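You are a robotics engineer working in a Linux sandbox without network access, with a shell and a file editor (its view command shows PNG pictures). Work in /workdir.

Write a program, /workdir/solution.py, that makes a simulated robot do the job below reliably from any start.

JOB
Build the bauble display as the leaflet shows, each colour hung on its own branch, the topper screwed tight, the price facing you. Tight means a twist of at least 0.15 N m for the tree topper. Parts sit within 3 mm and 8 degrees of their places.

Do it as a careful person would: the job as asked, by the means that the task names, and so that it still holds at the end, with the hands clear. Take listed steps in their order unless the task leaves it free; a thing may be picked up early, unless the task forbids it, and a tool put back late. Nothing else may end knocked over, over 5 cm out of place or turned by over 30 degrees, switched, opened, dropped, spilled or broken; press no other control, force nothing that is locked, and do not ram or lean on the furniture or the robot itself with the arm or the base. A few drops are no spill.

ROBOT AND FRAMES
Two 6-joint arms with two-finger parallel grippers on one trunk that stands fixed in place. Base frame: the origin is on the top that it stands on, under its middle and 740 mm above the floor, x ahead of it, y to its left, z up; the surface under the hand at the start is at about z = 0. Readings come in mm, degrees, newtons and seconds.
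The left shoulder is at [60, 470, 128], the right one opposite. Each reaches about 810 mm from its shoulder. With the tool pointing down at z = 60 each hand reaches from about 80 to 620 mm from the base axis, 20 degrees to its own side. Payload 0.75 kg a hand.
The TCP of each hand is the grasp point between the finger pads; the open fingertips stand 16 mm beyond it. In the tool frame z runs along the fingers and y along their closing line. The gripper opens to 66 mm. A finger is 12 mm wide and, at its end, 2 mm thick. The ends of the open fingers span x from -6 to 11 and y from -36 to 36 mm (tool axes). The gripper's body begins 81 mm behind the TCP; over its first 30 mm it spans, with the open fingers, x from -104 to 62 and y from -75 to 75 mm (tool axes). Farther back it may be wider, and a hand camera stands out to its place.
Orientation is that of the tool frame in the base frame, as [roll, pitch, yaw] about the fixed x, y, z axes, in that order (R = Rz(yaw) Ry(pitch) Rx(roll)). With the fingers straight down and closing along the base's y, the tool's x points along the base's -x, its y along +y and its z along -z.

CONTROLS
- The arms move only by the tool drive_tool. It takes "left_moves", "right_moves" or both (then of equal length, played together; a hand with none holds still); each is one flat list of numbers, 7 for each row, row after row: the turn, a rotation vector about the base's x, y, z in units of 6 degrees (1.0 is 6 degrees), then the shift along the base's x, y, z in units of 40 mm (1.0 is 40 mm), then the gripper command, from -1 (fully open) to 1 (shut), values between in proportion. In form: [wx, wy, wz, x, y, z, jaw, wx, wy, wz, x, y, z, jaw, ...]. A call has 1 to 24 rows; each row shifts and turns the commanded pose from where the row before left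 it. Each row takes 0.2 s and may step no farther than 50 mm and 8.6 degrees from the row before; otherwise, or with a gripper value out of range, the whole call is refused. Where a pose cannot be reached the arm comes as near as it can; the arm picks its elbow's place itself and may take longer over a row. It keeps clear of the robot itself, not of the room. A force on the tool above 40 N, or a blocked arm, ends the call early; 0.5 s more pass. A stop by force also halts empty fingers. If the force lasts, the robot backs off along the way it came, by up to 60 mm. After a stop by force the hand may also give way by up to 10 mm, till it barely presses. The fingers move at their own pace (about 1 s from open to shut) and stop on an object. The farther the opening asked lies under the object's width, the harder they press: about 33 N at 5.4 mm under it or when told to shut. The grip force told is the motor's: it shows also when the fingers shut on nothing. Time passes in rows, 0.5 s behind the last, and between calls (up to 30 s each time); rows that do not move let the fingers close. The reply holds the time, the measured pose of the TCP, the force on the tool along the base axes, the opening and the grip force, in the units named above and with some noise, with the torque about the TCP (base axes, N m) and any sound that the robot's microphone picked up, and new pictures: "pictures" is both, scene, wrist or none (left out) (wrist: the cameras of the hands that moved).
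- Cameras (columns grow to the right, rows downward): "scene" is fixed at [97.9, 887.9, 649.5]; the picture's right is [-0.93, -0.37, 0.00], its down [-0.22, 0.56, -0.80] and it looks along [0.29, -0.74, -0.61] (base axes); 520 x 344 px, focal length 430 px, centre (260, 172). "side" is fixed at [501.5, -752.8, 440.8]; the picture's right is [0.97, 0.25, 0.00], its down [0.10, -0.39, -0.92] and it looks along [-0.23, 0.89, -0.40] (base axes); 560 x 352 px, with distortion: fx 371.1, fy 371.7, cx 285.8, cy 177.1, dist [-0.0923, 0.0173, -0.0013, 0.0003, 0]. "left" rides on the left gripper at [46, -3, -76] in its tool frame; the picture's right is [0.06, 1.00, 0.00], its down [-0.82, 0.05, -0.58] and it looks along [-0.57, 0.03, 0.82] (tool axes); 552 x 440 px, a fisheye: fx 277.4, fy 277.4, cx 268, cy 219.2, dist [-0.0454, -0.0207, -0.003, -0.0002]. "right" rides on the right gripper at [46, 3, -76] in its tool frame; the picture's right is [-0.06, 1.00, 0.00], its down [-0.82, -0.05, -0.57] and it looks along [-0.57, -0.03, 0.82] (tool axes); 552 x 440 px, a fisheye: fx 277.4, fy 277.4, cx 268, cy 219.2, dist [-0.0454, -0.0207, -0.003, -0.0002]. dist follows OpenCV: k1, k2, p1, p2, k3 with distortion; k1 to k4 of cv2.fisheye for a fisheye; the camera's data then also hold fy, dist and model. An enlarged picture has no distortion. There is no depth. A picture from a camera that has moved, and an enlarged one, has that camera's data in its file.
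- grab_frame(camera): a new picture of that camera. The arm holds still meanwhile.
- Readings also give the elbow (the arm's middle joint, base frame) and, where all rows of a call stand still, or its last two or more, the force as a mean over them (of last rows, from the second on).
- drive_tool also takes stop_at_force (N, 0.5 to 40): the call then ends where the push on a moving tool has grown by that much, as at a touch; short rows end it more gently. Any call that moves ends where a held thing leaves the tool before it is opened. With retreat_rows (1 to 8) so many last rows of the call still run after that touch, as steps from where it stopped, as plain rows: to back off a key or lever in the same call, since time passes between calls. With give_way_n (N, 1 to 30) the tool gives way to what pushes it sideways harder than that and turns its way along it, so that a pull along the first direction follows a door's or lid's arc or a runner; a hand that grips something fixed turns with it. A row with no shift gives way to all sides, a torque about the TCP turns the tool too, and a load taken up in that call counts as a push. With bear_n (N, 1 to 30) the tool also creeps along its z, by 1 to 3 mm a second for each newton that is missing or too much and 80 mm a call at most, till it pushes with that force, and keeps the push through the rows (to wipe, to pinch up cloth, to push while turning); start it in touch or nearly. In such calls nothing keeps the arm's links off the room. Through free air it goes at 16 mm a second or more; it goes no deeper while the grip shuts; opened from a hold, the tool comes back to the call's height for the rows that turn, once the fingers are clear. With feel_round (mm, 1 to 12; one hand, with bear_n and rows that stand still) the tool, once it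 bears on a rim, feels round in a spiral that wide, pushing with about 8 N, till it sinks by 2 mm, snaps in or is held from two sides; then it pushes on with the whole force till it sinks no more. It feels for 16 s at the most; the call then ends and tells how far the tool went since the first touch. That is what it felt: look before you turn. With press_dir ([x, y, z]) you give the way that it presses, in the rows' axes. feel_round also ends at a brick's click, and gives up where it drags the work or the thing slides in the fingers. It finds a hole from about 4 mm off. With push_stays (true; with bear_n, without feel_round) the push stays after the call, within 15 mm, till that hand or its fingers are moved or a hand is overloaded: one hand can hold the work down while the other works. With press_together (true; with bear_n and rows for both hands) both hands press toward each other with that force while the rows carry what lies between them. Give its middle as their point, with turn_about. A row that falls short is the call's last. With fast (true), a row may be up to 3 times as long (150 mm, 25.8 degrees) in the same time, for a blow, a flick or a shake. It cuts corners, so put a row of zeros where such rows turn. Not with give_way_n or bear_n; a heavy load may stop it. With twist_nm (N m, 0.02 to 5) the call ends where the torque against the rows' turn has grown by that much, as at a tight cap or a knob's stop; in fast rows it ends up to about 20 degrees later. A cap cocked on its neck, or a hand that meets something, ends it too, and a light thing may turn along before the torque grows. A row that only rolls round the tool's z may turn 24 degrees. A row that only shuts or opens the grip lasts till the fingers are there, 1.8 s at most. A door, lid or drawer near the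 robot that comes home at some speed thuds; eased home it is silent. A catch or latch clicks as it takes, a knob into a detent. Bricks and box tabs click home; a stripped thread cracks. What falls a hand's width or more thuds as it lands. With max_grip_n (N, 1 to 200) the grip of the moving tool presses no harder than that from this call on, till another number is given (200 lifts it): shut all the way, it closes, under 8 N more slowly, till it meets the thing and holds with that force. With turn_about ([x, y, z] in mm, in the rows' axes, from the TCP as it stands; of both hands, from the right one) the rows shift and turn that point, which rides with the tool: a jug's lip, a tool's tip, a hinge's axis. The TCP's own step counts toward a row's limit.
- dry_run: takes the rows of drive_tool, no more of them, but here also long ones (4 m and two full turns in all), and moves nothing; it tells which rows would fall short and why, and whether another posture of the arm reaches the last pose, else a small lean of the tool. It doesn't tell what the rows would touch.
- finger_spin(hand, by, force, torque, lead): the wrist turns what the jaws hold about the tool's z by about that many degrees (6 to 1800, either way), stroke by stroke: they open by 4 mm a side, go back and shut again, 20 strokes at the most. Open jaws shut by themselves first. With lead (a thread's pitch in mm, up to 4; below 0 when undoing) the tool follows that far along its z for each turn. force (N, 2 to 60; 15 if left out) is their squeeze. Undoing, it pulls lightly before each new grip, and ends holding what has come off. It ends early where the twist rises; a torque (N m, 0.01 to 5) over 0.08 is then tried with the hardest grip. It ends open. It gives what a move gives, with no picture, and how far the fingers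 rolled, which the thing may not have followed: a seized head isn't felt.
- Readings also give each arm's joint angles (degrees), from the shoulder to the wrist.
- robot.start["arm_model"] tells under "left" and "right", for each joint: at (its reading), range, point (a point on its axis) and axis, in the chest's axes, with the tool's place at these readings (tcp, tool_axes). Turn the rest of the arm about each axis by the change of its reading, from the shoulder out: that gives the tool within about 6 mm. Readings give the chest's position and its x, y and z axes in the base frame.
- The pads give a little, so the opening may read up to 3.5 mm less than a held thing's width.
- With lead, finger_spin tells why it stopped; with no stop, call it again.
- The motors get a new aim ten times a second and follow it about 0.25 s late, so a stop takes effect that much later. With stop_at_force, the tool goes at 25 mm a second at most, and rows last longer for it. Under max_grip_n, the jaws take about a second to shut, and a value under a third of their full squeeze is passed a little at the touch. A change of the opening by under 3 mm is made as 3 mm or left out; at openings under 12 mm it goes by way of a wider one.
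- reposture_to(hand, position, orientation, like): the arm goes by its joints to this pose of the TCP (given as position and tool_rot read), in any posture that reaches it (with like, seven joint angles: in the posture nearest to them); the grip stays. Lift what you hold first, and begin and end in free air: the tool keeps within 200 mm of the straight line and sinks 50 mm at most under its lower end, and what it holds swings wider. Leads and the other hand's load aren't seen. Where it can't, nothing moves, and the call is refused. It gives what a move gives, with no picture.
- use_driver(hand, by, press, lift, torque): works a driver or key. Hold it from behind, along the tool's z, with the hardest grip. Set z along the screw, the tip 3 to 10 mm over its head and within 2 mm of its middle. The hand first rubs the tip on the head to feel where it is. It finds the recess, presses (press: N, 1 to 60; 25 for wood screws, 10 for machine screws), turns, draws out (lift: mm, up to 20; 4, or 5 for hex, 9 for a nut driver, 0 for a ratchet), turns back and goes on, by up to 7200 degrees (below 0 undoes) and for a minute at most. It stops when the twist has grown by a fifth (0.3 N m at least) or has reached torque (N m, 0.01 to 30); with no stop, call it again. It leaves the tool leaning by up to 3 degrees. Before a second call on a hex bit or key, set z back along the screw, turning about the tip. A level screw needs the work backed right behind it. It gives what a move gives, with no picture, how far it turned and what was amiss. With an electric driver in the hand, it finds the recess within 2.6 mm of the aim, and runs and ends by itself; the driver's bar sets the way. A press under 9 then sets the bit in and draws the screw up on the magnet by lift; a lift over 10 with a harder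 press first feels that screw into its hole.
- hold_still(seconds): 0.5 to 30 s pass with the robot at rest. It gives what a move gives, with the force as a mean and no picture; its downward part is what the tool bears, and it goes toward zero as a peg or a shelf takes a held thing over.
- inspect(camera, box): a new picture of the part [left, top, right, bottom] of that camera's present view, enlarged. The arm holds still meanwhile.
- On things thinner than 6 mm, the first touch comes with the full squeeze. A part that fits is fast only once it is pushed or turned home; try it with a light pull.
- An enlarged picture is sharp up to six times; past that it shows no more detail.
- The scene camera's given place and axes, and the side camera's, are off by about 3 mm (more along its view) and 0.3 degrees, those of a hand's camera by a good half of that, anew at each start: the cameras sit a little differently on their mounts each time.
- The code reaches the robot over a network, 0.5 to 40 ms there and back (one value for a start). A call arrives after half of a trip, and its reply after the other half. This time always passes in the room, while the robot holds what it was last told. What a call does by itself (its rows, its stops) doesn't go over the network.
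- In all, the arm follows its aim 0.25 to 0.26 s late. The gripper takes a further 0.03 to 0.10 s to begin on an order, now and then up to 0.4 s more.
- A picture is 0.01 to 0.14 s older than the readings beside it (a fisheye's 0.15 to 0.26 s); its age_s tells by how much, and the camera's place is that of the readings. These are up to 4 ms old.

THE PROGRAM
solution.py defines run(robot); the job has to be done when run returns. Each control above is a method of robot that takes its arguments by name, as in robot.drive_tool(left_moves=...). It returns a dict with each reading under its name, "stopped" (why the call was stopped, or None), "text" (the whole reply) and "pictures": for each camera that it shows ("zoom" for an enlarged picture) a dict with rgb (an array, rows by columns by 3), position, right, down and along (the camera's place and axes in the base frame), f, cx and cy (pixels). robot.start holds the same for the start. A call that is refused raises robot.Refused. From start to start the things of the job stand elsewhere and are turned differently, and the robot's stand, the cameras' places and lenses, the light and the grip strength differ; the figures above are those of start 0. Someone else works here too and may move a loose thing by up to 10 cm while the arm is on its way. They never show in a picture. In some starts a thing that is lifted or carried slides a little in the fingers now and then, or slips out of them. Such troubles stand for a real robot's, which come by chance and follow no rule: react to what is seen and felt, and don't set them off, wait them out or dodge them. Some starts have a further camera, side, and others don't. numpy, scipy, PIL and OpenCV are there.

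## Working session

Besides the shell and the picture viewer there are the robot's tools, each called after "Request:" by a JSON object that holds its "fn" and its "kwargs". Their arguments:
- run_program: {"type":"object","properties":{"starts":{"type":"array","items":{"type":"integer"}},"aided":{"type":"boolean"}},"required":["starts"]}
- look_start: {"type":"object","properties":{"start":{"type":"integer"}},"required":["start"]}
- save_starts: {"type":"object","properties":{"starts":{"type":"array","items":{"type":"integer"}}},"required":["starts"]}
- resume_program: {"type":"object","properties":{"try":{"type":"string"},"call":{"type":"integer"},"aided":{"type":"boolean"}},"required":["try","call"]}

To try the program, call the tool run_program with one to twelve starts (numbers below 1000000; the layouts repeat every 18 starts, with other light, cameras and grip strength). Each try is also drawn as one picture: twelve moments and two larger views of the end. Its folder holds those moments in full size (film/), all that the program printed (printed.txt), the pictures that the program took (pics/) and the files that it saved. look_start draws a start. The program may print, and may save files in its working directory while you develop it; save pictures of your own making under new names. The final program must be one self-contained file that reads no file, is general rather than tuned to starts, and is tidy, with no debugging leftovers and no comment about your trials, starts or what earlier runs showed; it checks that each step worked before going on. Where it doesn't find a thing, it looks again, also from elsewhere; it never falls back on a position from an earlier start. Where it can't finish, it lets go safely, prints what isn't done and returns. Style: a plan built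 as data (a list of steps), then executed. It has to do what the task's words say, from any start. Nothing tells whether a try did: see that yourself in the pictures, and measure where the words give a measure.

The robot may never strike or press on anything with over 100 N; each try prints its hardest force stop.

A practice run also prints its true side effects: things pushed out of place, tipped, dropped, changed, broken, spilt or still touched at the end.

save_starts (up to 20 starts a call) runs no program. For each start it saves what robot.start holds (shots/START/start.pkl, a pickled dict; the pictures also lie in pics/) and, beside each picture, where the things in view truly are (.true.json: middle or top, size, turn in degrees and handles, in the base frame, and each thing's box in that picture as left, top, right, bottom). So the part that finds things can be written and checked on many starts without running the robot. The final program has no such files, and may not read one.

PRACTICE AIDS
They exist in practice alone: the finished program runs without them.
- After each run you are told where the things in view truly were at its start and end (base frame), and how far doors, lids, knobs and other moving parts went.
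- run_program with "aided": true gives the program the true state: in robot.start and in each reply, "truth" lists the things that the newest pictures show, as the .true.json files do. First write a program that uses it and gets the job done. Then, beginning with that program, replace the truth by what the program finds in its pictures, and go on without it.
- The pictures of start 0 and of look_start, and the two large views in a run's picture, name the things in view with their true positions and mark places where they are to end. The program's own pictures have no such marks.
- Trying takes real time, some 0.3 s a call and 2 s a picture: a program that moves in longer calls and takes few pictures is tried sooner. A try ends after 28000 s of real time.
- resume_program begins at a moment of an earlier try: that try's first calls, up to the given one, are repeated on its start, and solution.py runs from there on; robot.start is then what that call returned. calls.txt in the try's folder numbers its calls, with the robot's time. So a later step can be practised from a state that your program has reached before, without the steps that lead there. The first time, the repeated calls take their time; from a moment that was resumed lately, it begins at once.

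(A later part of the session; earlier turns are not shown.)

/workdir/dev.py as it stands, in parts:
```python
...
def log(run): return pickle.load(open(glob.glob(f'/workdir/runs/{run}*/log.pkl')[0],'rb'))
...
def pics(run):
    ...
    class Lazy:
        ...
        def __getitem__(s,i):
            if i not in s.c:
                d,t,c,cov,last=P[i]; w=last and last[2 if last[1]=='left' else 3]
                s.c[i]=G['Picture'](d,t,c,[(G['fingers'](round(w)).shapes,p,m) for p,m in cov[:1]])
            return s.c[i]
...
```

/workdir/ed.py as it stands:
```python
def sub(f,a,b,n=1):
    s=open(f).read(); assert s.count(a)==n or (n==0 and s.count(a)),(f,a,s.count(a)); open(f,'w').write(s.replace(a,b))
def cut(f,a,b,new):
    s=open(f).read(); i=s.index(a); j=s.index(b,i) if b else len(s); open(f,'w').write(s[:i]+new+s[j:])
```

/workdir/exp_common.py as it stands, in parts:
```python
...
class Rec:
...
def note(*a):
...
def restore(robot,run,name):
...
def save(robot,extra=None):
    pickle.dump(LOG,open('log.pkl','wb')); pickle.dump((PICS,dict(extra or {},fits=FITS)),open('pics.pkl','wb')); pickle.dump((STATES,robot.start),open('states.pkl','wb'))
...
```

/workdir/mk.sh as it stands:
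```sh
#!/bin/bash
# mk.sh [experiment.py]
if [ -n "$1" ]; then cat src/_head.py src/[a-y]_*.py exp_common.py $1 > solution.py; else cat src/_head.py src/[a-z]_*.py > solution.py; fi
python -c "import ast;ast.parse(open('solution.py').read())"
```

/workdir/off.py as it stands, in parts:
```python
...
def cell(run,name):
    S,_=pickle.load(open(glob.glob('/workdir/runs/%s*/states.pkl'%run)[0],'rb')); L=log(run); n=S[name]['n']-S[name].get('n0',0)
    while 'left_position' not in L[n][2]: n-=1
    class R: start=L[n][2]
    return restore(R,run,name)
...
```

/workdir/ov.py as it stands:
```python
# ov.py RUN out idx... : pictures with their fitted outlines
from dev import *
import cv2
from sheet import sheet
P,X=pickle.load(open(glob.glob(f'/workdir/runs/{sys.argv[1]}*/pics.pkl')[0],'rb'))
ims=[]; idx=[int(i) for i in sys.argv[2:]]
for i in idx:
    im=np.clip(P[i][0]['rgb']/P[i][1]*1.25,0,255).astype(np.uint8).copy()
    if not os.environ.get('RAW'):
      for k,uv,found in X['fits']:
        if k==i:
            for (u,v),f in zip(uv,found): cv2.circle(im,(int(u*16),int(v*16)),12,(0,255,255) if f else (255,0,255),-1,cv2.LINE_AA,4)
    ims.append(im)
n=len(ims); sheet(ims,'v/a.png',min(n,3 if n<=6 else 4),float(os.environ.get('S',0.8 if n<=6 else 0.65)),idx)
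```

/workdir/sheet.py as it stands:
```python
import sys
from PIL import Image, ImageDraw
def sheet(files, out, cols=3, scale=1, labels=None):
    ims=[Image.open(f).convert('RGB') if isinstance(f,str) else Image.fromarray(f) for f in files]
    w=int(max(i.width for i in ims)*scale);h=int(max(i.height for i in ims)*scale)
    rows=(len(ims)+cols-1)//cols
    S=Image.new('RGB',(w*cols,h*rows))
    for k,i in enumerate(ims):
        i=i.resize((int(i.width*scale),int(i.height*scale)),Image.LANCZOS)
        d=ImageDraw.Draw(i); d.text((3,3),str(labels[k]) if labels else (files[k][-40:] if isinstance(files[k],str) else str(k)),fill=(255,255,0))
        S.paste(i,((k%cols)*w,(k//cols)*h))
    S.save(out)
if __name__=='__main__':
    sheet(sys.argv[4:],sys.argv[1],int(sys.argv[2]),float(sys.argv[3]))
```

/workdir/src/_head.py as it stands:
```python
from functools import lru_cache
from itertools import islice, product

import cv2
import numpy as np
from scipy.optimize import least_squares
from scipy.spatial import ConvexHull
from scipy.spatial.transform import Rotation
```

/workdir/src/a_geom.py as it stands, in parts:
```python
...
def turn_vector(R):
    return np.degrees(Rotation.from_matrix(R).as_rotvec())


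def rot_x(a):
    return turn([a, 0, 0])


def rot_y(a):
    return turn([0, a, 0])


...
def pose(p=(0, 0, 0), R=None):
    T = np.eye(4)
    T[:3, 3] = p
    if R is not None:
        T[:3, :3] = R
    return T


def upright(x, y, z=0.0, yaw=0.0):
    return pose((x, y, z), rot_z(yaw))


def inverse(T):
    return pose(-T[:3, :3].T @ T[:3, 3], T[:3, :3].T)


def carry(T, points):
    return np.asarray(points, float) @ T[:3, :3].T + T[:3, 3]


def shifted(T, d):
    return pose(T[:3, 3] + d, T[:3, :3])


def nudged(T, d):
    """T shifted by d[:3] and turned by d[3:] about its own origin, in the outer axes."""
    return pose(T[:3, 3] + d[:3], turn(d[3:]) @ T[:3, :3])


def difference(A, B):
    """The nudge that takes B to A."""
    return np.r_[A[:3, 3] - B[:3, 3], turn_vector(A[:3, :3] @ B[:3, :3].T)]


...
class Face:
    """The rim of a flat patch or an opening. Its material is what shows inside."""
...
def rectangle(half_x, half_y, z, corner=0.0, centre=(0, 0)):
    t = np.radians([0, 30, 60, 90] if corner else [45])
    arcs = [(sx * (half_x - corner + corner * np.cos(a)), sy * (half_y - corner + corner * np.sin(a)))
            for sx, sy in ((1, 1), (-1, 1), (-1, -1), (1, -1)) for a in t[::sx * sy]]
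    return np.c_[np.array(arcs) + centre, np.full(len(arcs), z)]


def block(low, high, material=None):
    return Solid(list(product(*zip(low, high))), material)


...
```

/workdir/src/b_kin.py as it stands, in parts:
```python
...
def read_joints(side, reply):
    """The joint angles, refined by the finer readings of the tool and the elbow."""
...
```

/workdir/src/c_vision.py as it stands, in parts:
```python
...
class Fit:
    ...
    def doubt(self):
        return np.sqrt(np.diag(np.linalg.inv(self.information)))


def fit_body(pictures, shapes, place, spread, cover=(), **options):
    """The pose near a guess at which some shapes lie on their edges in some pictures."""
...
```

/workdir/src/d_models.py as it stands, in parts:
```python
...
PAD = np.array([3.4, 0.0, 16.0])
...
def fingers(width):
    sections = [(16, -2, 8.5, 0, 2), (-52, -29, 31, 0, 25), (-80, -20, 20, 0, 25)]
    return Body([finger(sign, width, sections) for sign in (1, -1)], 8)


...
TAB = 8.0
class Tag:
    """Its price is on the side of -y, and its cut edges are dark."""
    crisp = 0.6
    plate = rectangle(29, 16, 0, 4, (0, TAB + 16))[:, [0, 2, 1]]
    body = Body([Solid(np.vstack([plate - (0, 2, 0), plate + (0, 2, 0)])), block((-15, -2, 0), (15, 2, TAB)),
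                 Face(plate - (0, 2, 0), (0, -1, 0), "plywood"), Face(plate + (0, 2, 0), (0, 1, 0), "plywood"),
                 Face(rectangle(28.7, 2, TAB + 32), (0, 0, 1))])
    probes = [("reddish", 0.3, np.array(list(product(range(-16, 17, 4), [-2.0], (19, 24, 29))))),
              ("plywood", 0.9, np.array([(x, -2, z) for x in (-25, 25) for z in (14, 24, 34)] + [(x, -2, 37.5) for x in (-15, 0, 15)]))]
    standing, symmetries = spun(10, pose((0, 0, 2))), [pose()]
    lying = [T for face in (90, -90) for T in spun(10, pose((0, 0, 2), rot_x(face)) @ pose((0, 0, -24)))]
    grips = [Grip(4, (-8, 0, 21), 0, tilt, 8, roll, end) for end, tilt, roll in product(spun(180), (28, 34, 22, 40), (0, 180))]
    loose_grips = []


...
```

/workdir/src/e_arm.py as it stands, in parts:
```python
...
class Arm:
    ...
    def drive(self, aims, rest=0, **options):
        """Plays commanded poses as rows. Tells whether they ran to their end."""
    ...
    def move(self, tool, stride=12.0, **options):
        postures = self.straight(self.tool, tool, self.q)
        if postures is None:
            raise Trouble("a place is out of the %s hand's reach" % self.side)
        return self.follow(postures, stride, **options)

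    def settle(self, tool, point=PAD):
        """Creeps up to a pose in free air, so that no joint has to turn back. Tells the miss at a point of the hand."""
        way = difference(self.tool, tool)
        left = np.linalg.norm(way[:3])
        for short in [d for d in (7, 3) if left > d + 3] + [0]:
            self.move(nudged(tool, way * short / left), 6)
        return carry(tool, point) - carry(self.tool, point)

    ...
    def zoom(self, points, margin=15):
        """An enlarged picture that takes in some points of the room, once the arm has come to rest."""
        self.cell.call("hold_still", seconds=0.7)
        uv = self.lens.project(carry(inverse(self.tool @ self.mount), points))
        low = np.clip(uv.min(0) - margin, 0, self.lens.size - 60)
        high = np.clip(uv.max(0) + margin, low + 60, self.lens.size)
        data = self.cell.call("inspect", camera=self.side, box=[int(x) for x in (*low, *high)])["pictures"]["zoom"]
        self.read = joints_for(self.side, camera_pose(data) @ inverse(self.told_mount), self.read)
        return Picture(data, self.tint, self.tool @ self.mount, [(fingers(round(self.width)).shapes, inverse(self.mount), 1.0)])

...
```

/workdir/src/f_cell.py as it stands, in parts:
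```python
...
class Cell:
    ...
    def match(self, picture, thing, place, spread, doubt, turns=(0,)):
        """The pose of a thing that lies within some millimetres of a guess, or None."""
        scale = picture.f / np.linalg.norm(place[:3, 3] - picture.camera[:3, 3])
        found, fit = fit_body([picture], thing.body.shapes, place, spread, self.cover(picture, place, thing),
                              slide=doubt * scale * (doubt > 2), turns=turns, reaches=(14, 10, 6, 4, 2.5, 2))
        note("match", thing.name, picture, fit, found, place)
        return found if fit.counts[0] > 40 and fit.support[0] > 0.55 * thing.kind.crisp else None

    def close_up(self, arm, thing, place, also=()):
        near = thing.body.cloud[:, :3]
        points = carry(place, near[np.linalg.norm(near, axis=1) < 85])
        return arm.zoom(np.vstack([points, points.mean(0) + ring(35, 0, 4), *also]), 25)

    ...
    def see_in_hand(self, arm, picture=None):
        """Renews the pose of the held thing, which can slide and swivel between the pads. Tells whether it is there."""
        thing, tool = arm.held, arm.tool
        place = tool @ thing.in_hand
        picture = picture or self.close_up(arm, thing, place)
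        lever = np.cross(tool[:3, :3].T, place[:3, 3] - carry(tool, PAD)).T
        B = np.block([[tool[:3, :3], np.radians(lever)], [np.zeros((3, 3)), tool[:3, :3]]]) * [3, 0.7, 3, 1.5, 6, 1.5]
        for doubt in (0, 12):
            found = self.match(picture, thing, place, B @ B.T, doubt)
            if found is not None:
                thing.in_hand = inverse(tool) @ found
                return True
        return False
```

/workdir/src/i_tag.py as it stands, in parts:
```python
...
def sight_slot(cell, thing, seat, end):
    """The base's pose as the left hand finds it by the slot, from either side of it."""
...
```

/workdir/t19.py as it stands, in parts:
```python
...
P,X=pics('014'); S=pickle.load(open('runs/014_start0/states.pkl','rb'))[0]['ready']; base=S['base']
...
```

View /workdir/v/a.png

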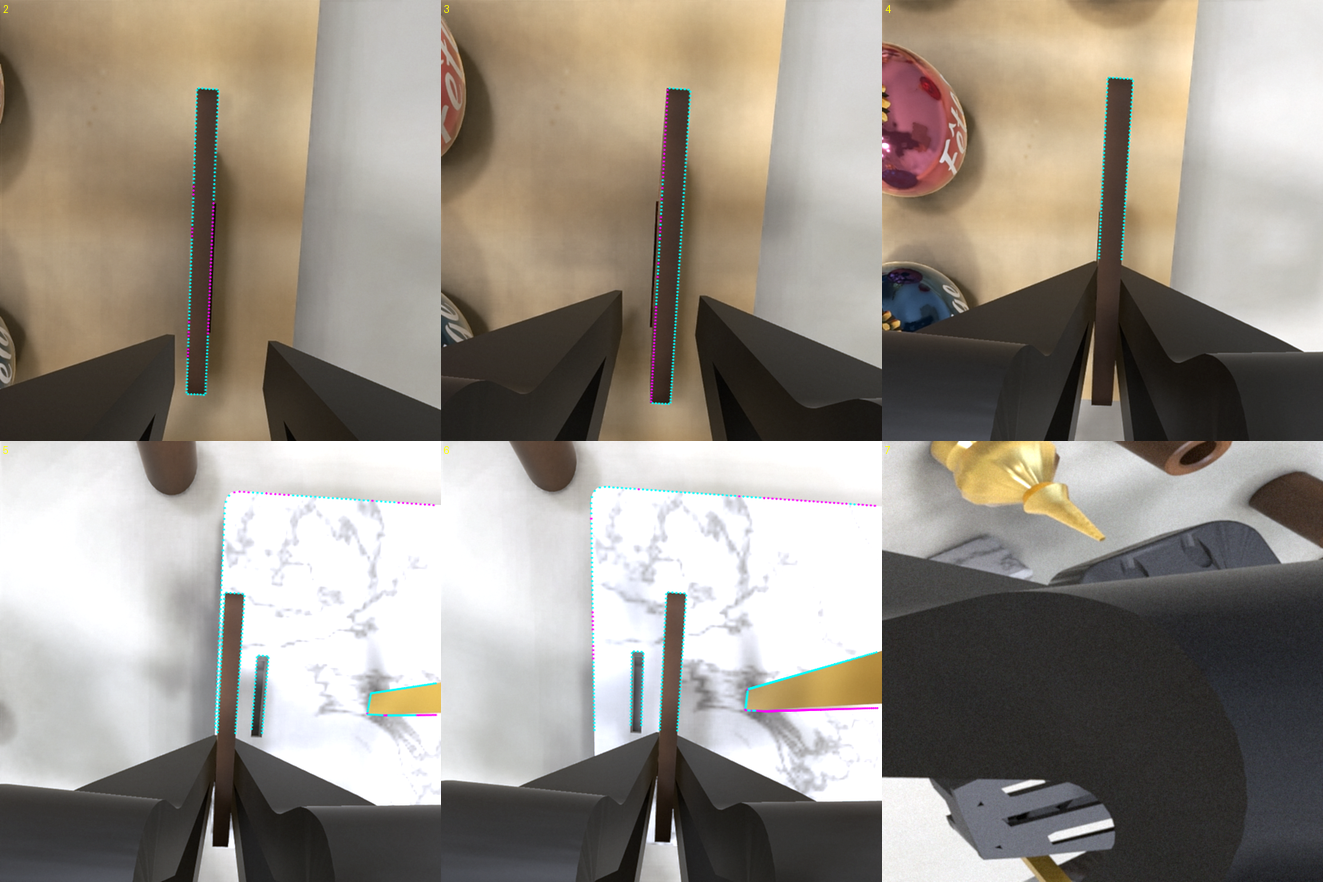

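```bash
cd /workdir; export OMP_NUM_THREADS=1 OPENBLAS_NUM_THREADS=1; python - <<'E'
from ed import *
f='src/d_models.py'
sub(f,"Face(rectangle(28.7, 2, TAB + 32), (0, 0, 1))])","Face([(x * s, y * s, z) for s in (1, -1) for x, y, z in ((25, -2, 40), (28.8, -2, 37.4), (28.8, 2, 37.4), (25, 2, 40))], (0, 0, 1))])")
sub(f,"pose((0, 0, 2))), [pose()]","pose((0, 0, 4.5))), [pose()]")
sub(f,"[(16, -2, 8.5, 0, 2), (-52, -29, 31, 0, 25), (-80, -20, 20, 0, 25)]","[(16, -2, 8.5, 0, 2), (-52, -29, 31, 2.5, 25), (-80, -20, 20, 3.5, 25)]")
sub('src/e_arm.py',"[(fingers(round(self.width)).shapes, inverse(self.mount), 1.0)]","[(fingers(round(self.width + 1)).shapes, inverse(self.mount), 1.0)]")
sub('dev.py',"round(w))","round(w+1))")
E
./mk.sh e7.py; cat > t28.py <<'E'
from off import *
c=cell('020','obs'); P,X=pics('020'); t=c.left.held; L=log('020'); a=c.left
g=shifted(cell('019_start16','ready').things[-1].place,[-4.8,1.1,4.5])
for i in (2,3):
    g,f=fit_body([P[i]],t.body.shapes,g,[5,5,2,.8,.8,10],reaches=(14,10,6,4,2.5,2)); print(i,g[:3,3],f.support,f.doubt())
a.read=read_joints('left',L[77-65][2]); ih=inverse(a.tool)@g
for i in (4,5,6):
    tool=P[i].camera@inverse(a.mount); place=tool@ih
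    lever = np.cross(tool[:3, :3].T, place[:3, 3] - carry(tool, PAD)).T
    B = np.block([[tool[:3, :3], np.radians(lever)], [np.zeros((3, 3)), tool[:3, :3]]]) * [3, 0.7, 3, 1.5, 6, 1.5]
    n,f=fit_body([P[i]],t.body.shapes,place,B@B.T,reaches=(14,10,6,4,2.5,2)); print(i,difference(n,place),f.support,f.counts,f.doubt())
E
python t28.py
```

```text
2 [392.4 368.1   4.9] [np.float64(0.7688172043010753)] [0.5 0.4 0.3 0.8 0.7 0.1]
3 [392.5 368.3   4.7] [np.float64(0.7680412371134021)] [0.5 0.4 0.2 0.8 0.8 0.1]
4 [ 0.3  1.2  0.   2.3 -0.4  0.1] [np.float64(0.8148148148148148)] [162] [0.7 1.  0.2 2.2 1.  0.1]
5 [ 0.9  1.  -0.1  2.  -1.6  0.2] [np.float64(0.8306451612903226)] [124] [1.  1.1 0.3 2.4 1.9 0.2]
6 [ 0.9  1.  -0.1  2.1 -1.7  0.2] [np.float64(0.8360655737704918)] [122] [1.  1.2 0.3 2.5 2.  0.2]
```

```bash
cd /workdir; export OMP_NUM_THREADS=1 OPENBLAS_NUM_THREADS=1; python - <<'E'
from ed import *
f='src/f_cell.py'
cut(f,"        thing, tool = arm.held, arm.tool\n        place = tool @ thing.in_hand\n",None,'''        thing, tool, pad = arm.held, arm.tool, pose(PAD)
        slip = difference(inverse(pad) @ thing.in_hand @ arm.grip.tool @ pad, pose()) * [1, 0, 1, 0, 1, 0]
        place = tool @ nudged(pad, slip) @ inverse(arm.grip.tool @ pad)
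        picture = picture or self.close_up(arm, thing, place)
        lever = np.cross(tool[:3, :3].T, place[:3, 3] - carry(tool, PAD)).T
        B = np.block([[tool[:3, :3], np.radians(lever)], [np.zeros((3, 3)), tool[:3, :3]]]) * [3, 0.4, 3, 0.7, 4, 0.7]
        for doubt in (0, 12):
            found = self.match(picture, thing, place, B @ B.T, doubt)
            if found is not None:
                thing.in_hand = inverse(tool) @ found
                return True
        return False
''')
E
cat > e7.py <<'E'
def run(robot):
    robot=Rec(robot)
    try:
        c=restore(robot,'020','obs'); t=c.left.held; a=c.left; seat=upright(0,-48,22); end=1
        t.in_hand=inverse(a.grip.tool)@pose((0,0,0)); t.in_hand=inverse(a.tool)@shifted(a.tool@t.in_hand,[0,0,2.0])
        def tilted(inward, across, height, dip, tip):
            corner = np.array([15.0 * end, -2, 0])
            return seat @ pose(corner + [-inward * end, across, TAB + height], rot_x(tip) @ rot_y(dip * end)) @ pose(-corner)
        def go(*n,stride=1.5,free=False): a.move(base@tilted(*n)@inverse(t.in_hand),stride,free=free); return where(n)
        def where(n):
            now = inverse(base @ seat) @ a.tool @ t.in_hand
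            v=(carry(now, (15 * end, -2, 0)) - (15 * end, -2, TAB)) * (-end, 1, 1)
            note("  tab", np.array(n,float), v, turn_vector(now[:3, :3]),c.reply['stopped'] or ''); return v
        for trial in range(4):
            base=sight_slot(c,t,seat,end); note('trial',trial)
            go(4,0,10,7,0,stride=8,free=True)
            if trial%2==0:
                a.settle(base@tilted(4,.5,2,7,0)@inverse(t.in_hand)); where(())
                a.drive([], 2, bear_n=3, feel_round=4, press_dir=[0, 0, -1]); v=where(()); note(c.reply.get('the left tool went since the first touch'))
            else:
                a.settle(base@tilted(4,2.2,2,7,7)@inverse(t.in_hand)); where(())
                h=go(4,2.2,-2,7,7)[2]
                for k in range(3):
                    v=go(4,-3-k,h-1.5,7,7); v=go(4,v[1],h-3.5,7,4)
                    if v[2]<h-1.5: break
            v=go(-2.5,v[1],v[2],7,1); v=go(v[0]-1,v[1],v[2]-3.5,7,0); v=go(v[0],v[1],-TAB-2.5,0,0)
            a.move(shifted(a.tool,[0,0,16]),4,free=False)
    except Exception: print(traceback.format_exc()[-500:])
    finally: save(robot)
E
./mk.sh e7.py
```

```text
(no output)
```

Request:
{"fn": "resume_program", "kwargs": {"try": "020_start16", "call": 92}}

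```text
start 16: the program ran to its end; ended at 239 s after 68 calls; force stops 0; side effects: dtree price is still touched; picture: runs/021_start16/film.png
truly, at the start (base frame, mm): marble base middle [375.0, 151.0, 141.0], turned -128.0 degrees; long sleeve middle [446.0, -4.0, 38.0], turned -103.0 degrees; longest branch middle [383.0, -237.0, 7.0], turned -7.0 degrees; hooked bauble middle [228.0, 487.0, 47.0], turned -97.0 degrees; hooked bauble middle [280.0, 420.0, 47.0], turned -97.0 degrees; hooked bauble middle [272.0, 360.0, 47.0], turned -97.0 degrees; hooked bauble middle [406.0, 464.0, 47.0], turned -97.0 degrees; short sleeve middle [224.0, 257.0, 18.0], turned -110.0 degrees; long branch middle [372.0, -169.0, 7.0], turned -5.0 degrees; hooked bauble middle [213.0, 368.0, 47.0], turned -97.0 degrees; hooked bauble middle [347.0, 472.0, 47.0], turned -97.0 degrees; short sleeve middle [360.0, 277.0, 18.0], turned -94.0 degrees; short branch middle [345.0, -109.0, 7.0], turned 1.0 degrees; hooked bauble middle [287.0, 479.0, 47.0], turned -97.0 degrees; hooked bauble middle [332.0, 353.0, 47.0], turned -97.0 degrees; short sleeve middle [216.0, 139.0, 18.0], turned -65.0 degrees
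truly, at the end (base frame, mm): marble base middle [375.0, 151.0, 141.0], turned -128.0 degrees; long sleeve middle [446.0, -4.0, 38.0], turned -103.0 degrees; longest branch middle [383.0, -237.0, 7.0], turned -7.0 degrees; hooked bauble middle [227.0, 487.0, 47.0], turned -97.0 degrees; hooked bauble middle [279.0, 420.0, 47.0], turned -97.0 degrees; hooked bauble middle [271.0, 361.0, 47.0], turned -97.0 degrees; hooked bauble middle [406.0, 464.0, 47.0], turned -97.0 degrees; short sleeve middle [224.0, 257.0, 18.0], turned -110.0 degrees; long branch middle [372.0, -169.0, 7.0], turned -5.0 degrees; hooked bauble middle [212.0, 368.0, 47.0], turned -97.0 degrees; hooked bauble middle [346.0, 472.0, 47.0], turned -97.0 degrees; short sleeve middle [360.0, 277.0, 18.0], turned -94.0 degrees; short branch middle [345.0, -109.0, 7.0], turned 1.0 degrees; hooked bauble middle [287.0, 480.0, 47.0], turned -97.0 degrees; hooked bauble middle [331.0, 353.0, 47.0], turned -97.0 degrees; short sleeve middle [216.0, 139.0, 18.0], turned -65.0 degrees
```

```bash
cd /workdir; cut -c1-150 runs/021*/notes.txt
```

```text
95 match price tag pic2 sup 0.79/136 [-0.0 0.2 1.3 1.3 -1.4 0.2]
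98 match price tag pic3 sup 0.82/134 [0.1 0.4 0.1 0.5 -0.8 0.3]
98 post pic2,3 sup 0.80/264,0.70/464 [-2.6 -0.4 -1.4 -0.0 0.1 0.1]
98 trial 0
99   tab [4.0 0.0 10.0 7.0 0.0] [3.8 -0.6 10.8] [-0.1 6.8 0.2] 
101   tab [] [4.0 0.2 2.0] [0.1 7.0 -0.1] 
102   tab [] [2.3 0.2 -5.6] [1.5 7.9 -0.4] stopped in row 2 (left hand): it sank and bears again, or is held from two sides; the commanded pose is now
102 [-2.0 -1.0 -4.7]
103   tab [-2.5 0.2 -5.6 7.0 1.0] [-0.6 0.8 -1.4] [0.9 6.8 0.4] 
104   tab [-1.6 0.8 -4.9 7.0 0.0] [-3.5 2.6 1.4] [0.5 6.3 0.1] 
105   tab [-3.5 2.6 -10.5 0.0 0.0] [-4.1 5.8 1.8] [1.0 -0.9 0.3] 
109 match price tag pic4 sup 0.72/130 [0.5 1.0 4.4 2.7 -2.6 -0.0]
112 match price tag pic5 sup 0.77/120 [0.2 0.6 -0.0 1.0 -1.3 -0.0]
112 post pic4,5 sup 0.81/292,0.98/409 [-2.4 -0.3 -1.2 -0.1 0.1 0.1]
112 trial 1
113   tab [4.0 0.0 10.0 7.0 0.0] [3.3 -0.0 10.0] [0.2 6.7 0.1] 
115   tab [] [4.4 1.0 3.7] [6.9 7.0 0.3] 
116   tab [4.0 2.2 -2.0 7.0 7.0] [4.6 0.4 0.3] [7.1 7.1 0.2] 
117   tab [4.0 -3.0 -1.2 7.0 7.0] [4.1 -0.2 1.0] [7.7 6.9 0.2] 
118   tab [4.0 -0.2 -3.2 7.0 4.0] [4.2 0.4 0.4] [4.6 7.1 0.1] 
119   tab [4.0 -4.0 -1.2 7.0 7.0] [3.9 -0.3 0.7] [7.6 6.8 0.2] 
120   tab [4.0 -0.3 -3.2 7.0 4.0] [4.0 0.3 0.4] [4.3 6.8 0.4] 
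121   tab [4.0 -5.0 -1.2 7.0 7.0] [4.1 -0.3 0.8] [7.9 7.1 0.2] 
122   tab [4.0 -0.3 -3.2 7.0 4.0] [4.4 0.3 0.6] [4.6 6.9 0.4] 
123   tab [-2.5 0.3 0.6 7.0 1.0] [0.3 0.2 1.1] [0.9 7.5 0.3] 
124   tab [-0.7 0.2 -2.4 7.0 0.0] [1.0 0.4 -1.3] [-0.1 7.1 0.2] 
125   tab [1.0 0.4 -10.5 0.0 0.0] [0.8 0.2 -4.8] [0.4 -0.2 -0.1] 
129 match price tag pic6 sup 0.74/119 [-0.2 0.1 -0.2 0.1 -0.7 0.0]
132 match price tag pic7 sup 0.72/123 [-0.1 0.3 1.5 -2.0 0.8 -0.1]
132 post pic6,7 sup 0.99/250,0.98/435 [-2.3 -0.3 -0.9 0.0 0.1 0.0]
132 trial 2
133   tab [4.0 0.0 10.0 7.0 0.0] [3.8 0.5 10.9] [0.2 6.8 -0.1] 
135   tab [] [4.4 0.5 2.8] [0.0 7.0 -0.1] 
136   tab [] [4.4 -0.2 -1.1] [1.0 7.6 -0.3] stopped in row 2 (left hand): it sank and bears again, or is held from two sides; the commanded pose is no
136 [-1.1 -0.2 -2.3]
137   tab [-2.5 -0.2 -1.1 7.0 1.0] [-0.1 0.4 0.8] [1.1 7.3 0.1] 
138   tab [-1.1 0.4 -2.7 7.0 0.0] [-0.9 0.6 2.9] [0.2 7.1 0.4] 
139   tab [-0.9 0.6 -10.5 0.0 0.0] [-1.5 1.5 5.6] [1.0 -0.1 0.2] 
143 match price tag pic8 sup 0.67/124 [0.6 1.3 2.5 1.6 -2.0 -0.3]
146 match price tag pic9 sup 0.62/127 [-0.1 0.3 0.7 -1.2 0.1 -0.3]
146 post pic8,9 sup 0.92/273,0.99/390 [-2.5 -0.2 -0.9 -0.1 0.1 0.2]
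146 trial 3
147   tab [4.0 0.0 10.0 7.0 0.0] [4.0 -1.5 9.6] [-0.3 6.8 0.0] 
149   tab [] [3.6 0.0 6.9] [7.2 6.8 0.5] 
150   tab [4.0 2.2 -2.0 7.0 7.0] [3.8 0.2 2.3] [7.0 7.1 0.4] 
151   tab [4.0 -3.0 0.8 7.0 7.0] [3.4 -0.2 2.2] [7.6 7.0 -0.2] 
152   tab [4.0 -0.2 -1.2 7.0 4.0] [3.8 0.2 2.0] [4.4 7.0 0.1] 
153   tab [4.0 -4.0 0.8 7.0 7.0] [3.5 -0.3 2.3] [7.9 6.8 -0.1] 
154   tab [4.0 -0.3 -1.2 7.0 4.0] [3.4 0.4 2.0] [4.4 6.8 0.1] 
155   tab [4.0 -5.0 0.8 7.0 7.0] [3.6 -0.4 2.1] [7.7 7.1 -0.2] 
156   tab [4.0 -0.4 -1.2 7.0 4.0] [3.5 0.2 1.6] [4.3 6.9 -0.0] 
157   tab [-2.5 0.2 1.6 7.0 1.0] [1.1 0.8 2.4] [0.9 7.7 0.1] 
158   tab [0.1 0.8 -1.1 7.0 0.0] [1.2 0.7 2.2] [0.3 7.3 -0.1] 
159   tab [1.2 0.7 -10.5 0.0 0.0] [1.5 0.9 0.7] [0.9 0.1 -0.1] 
```

```bash
cd /workdir; S=0.62 python ov.py 021 2 3 4 5 6 7 8 9
```

```text
(no output)
```

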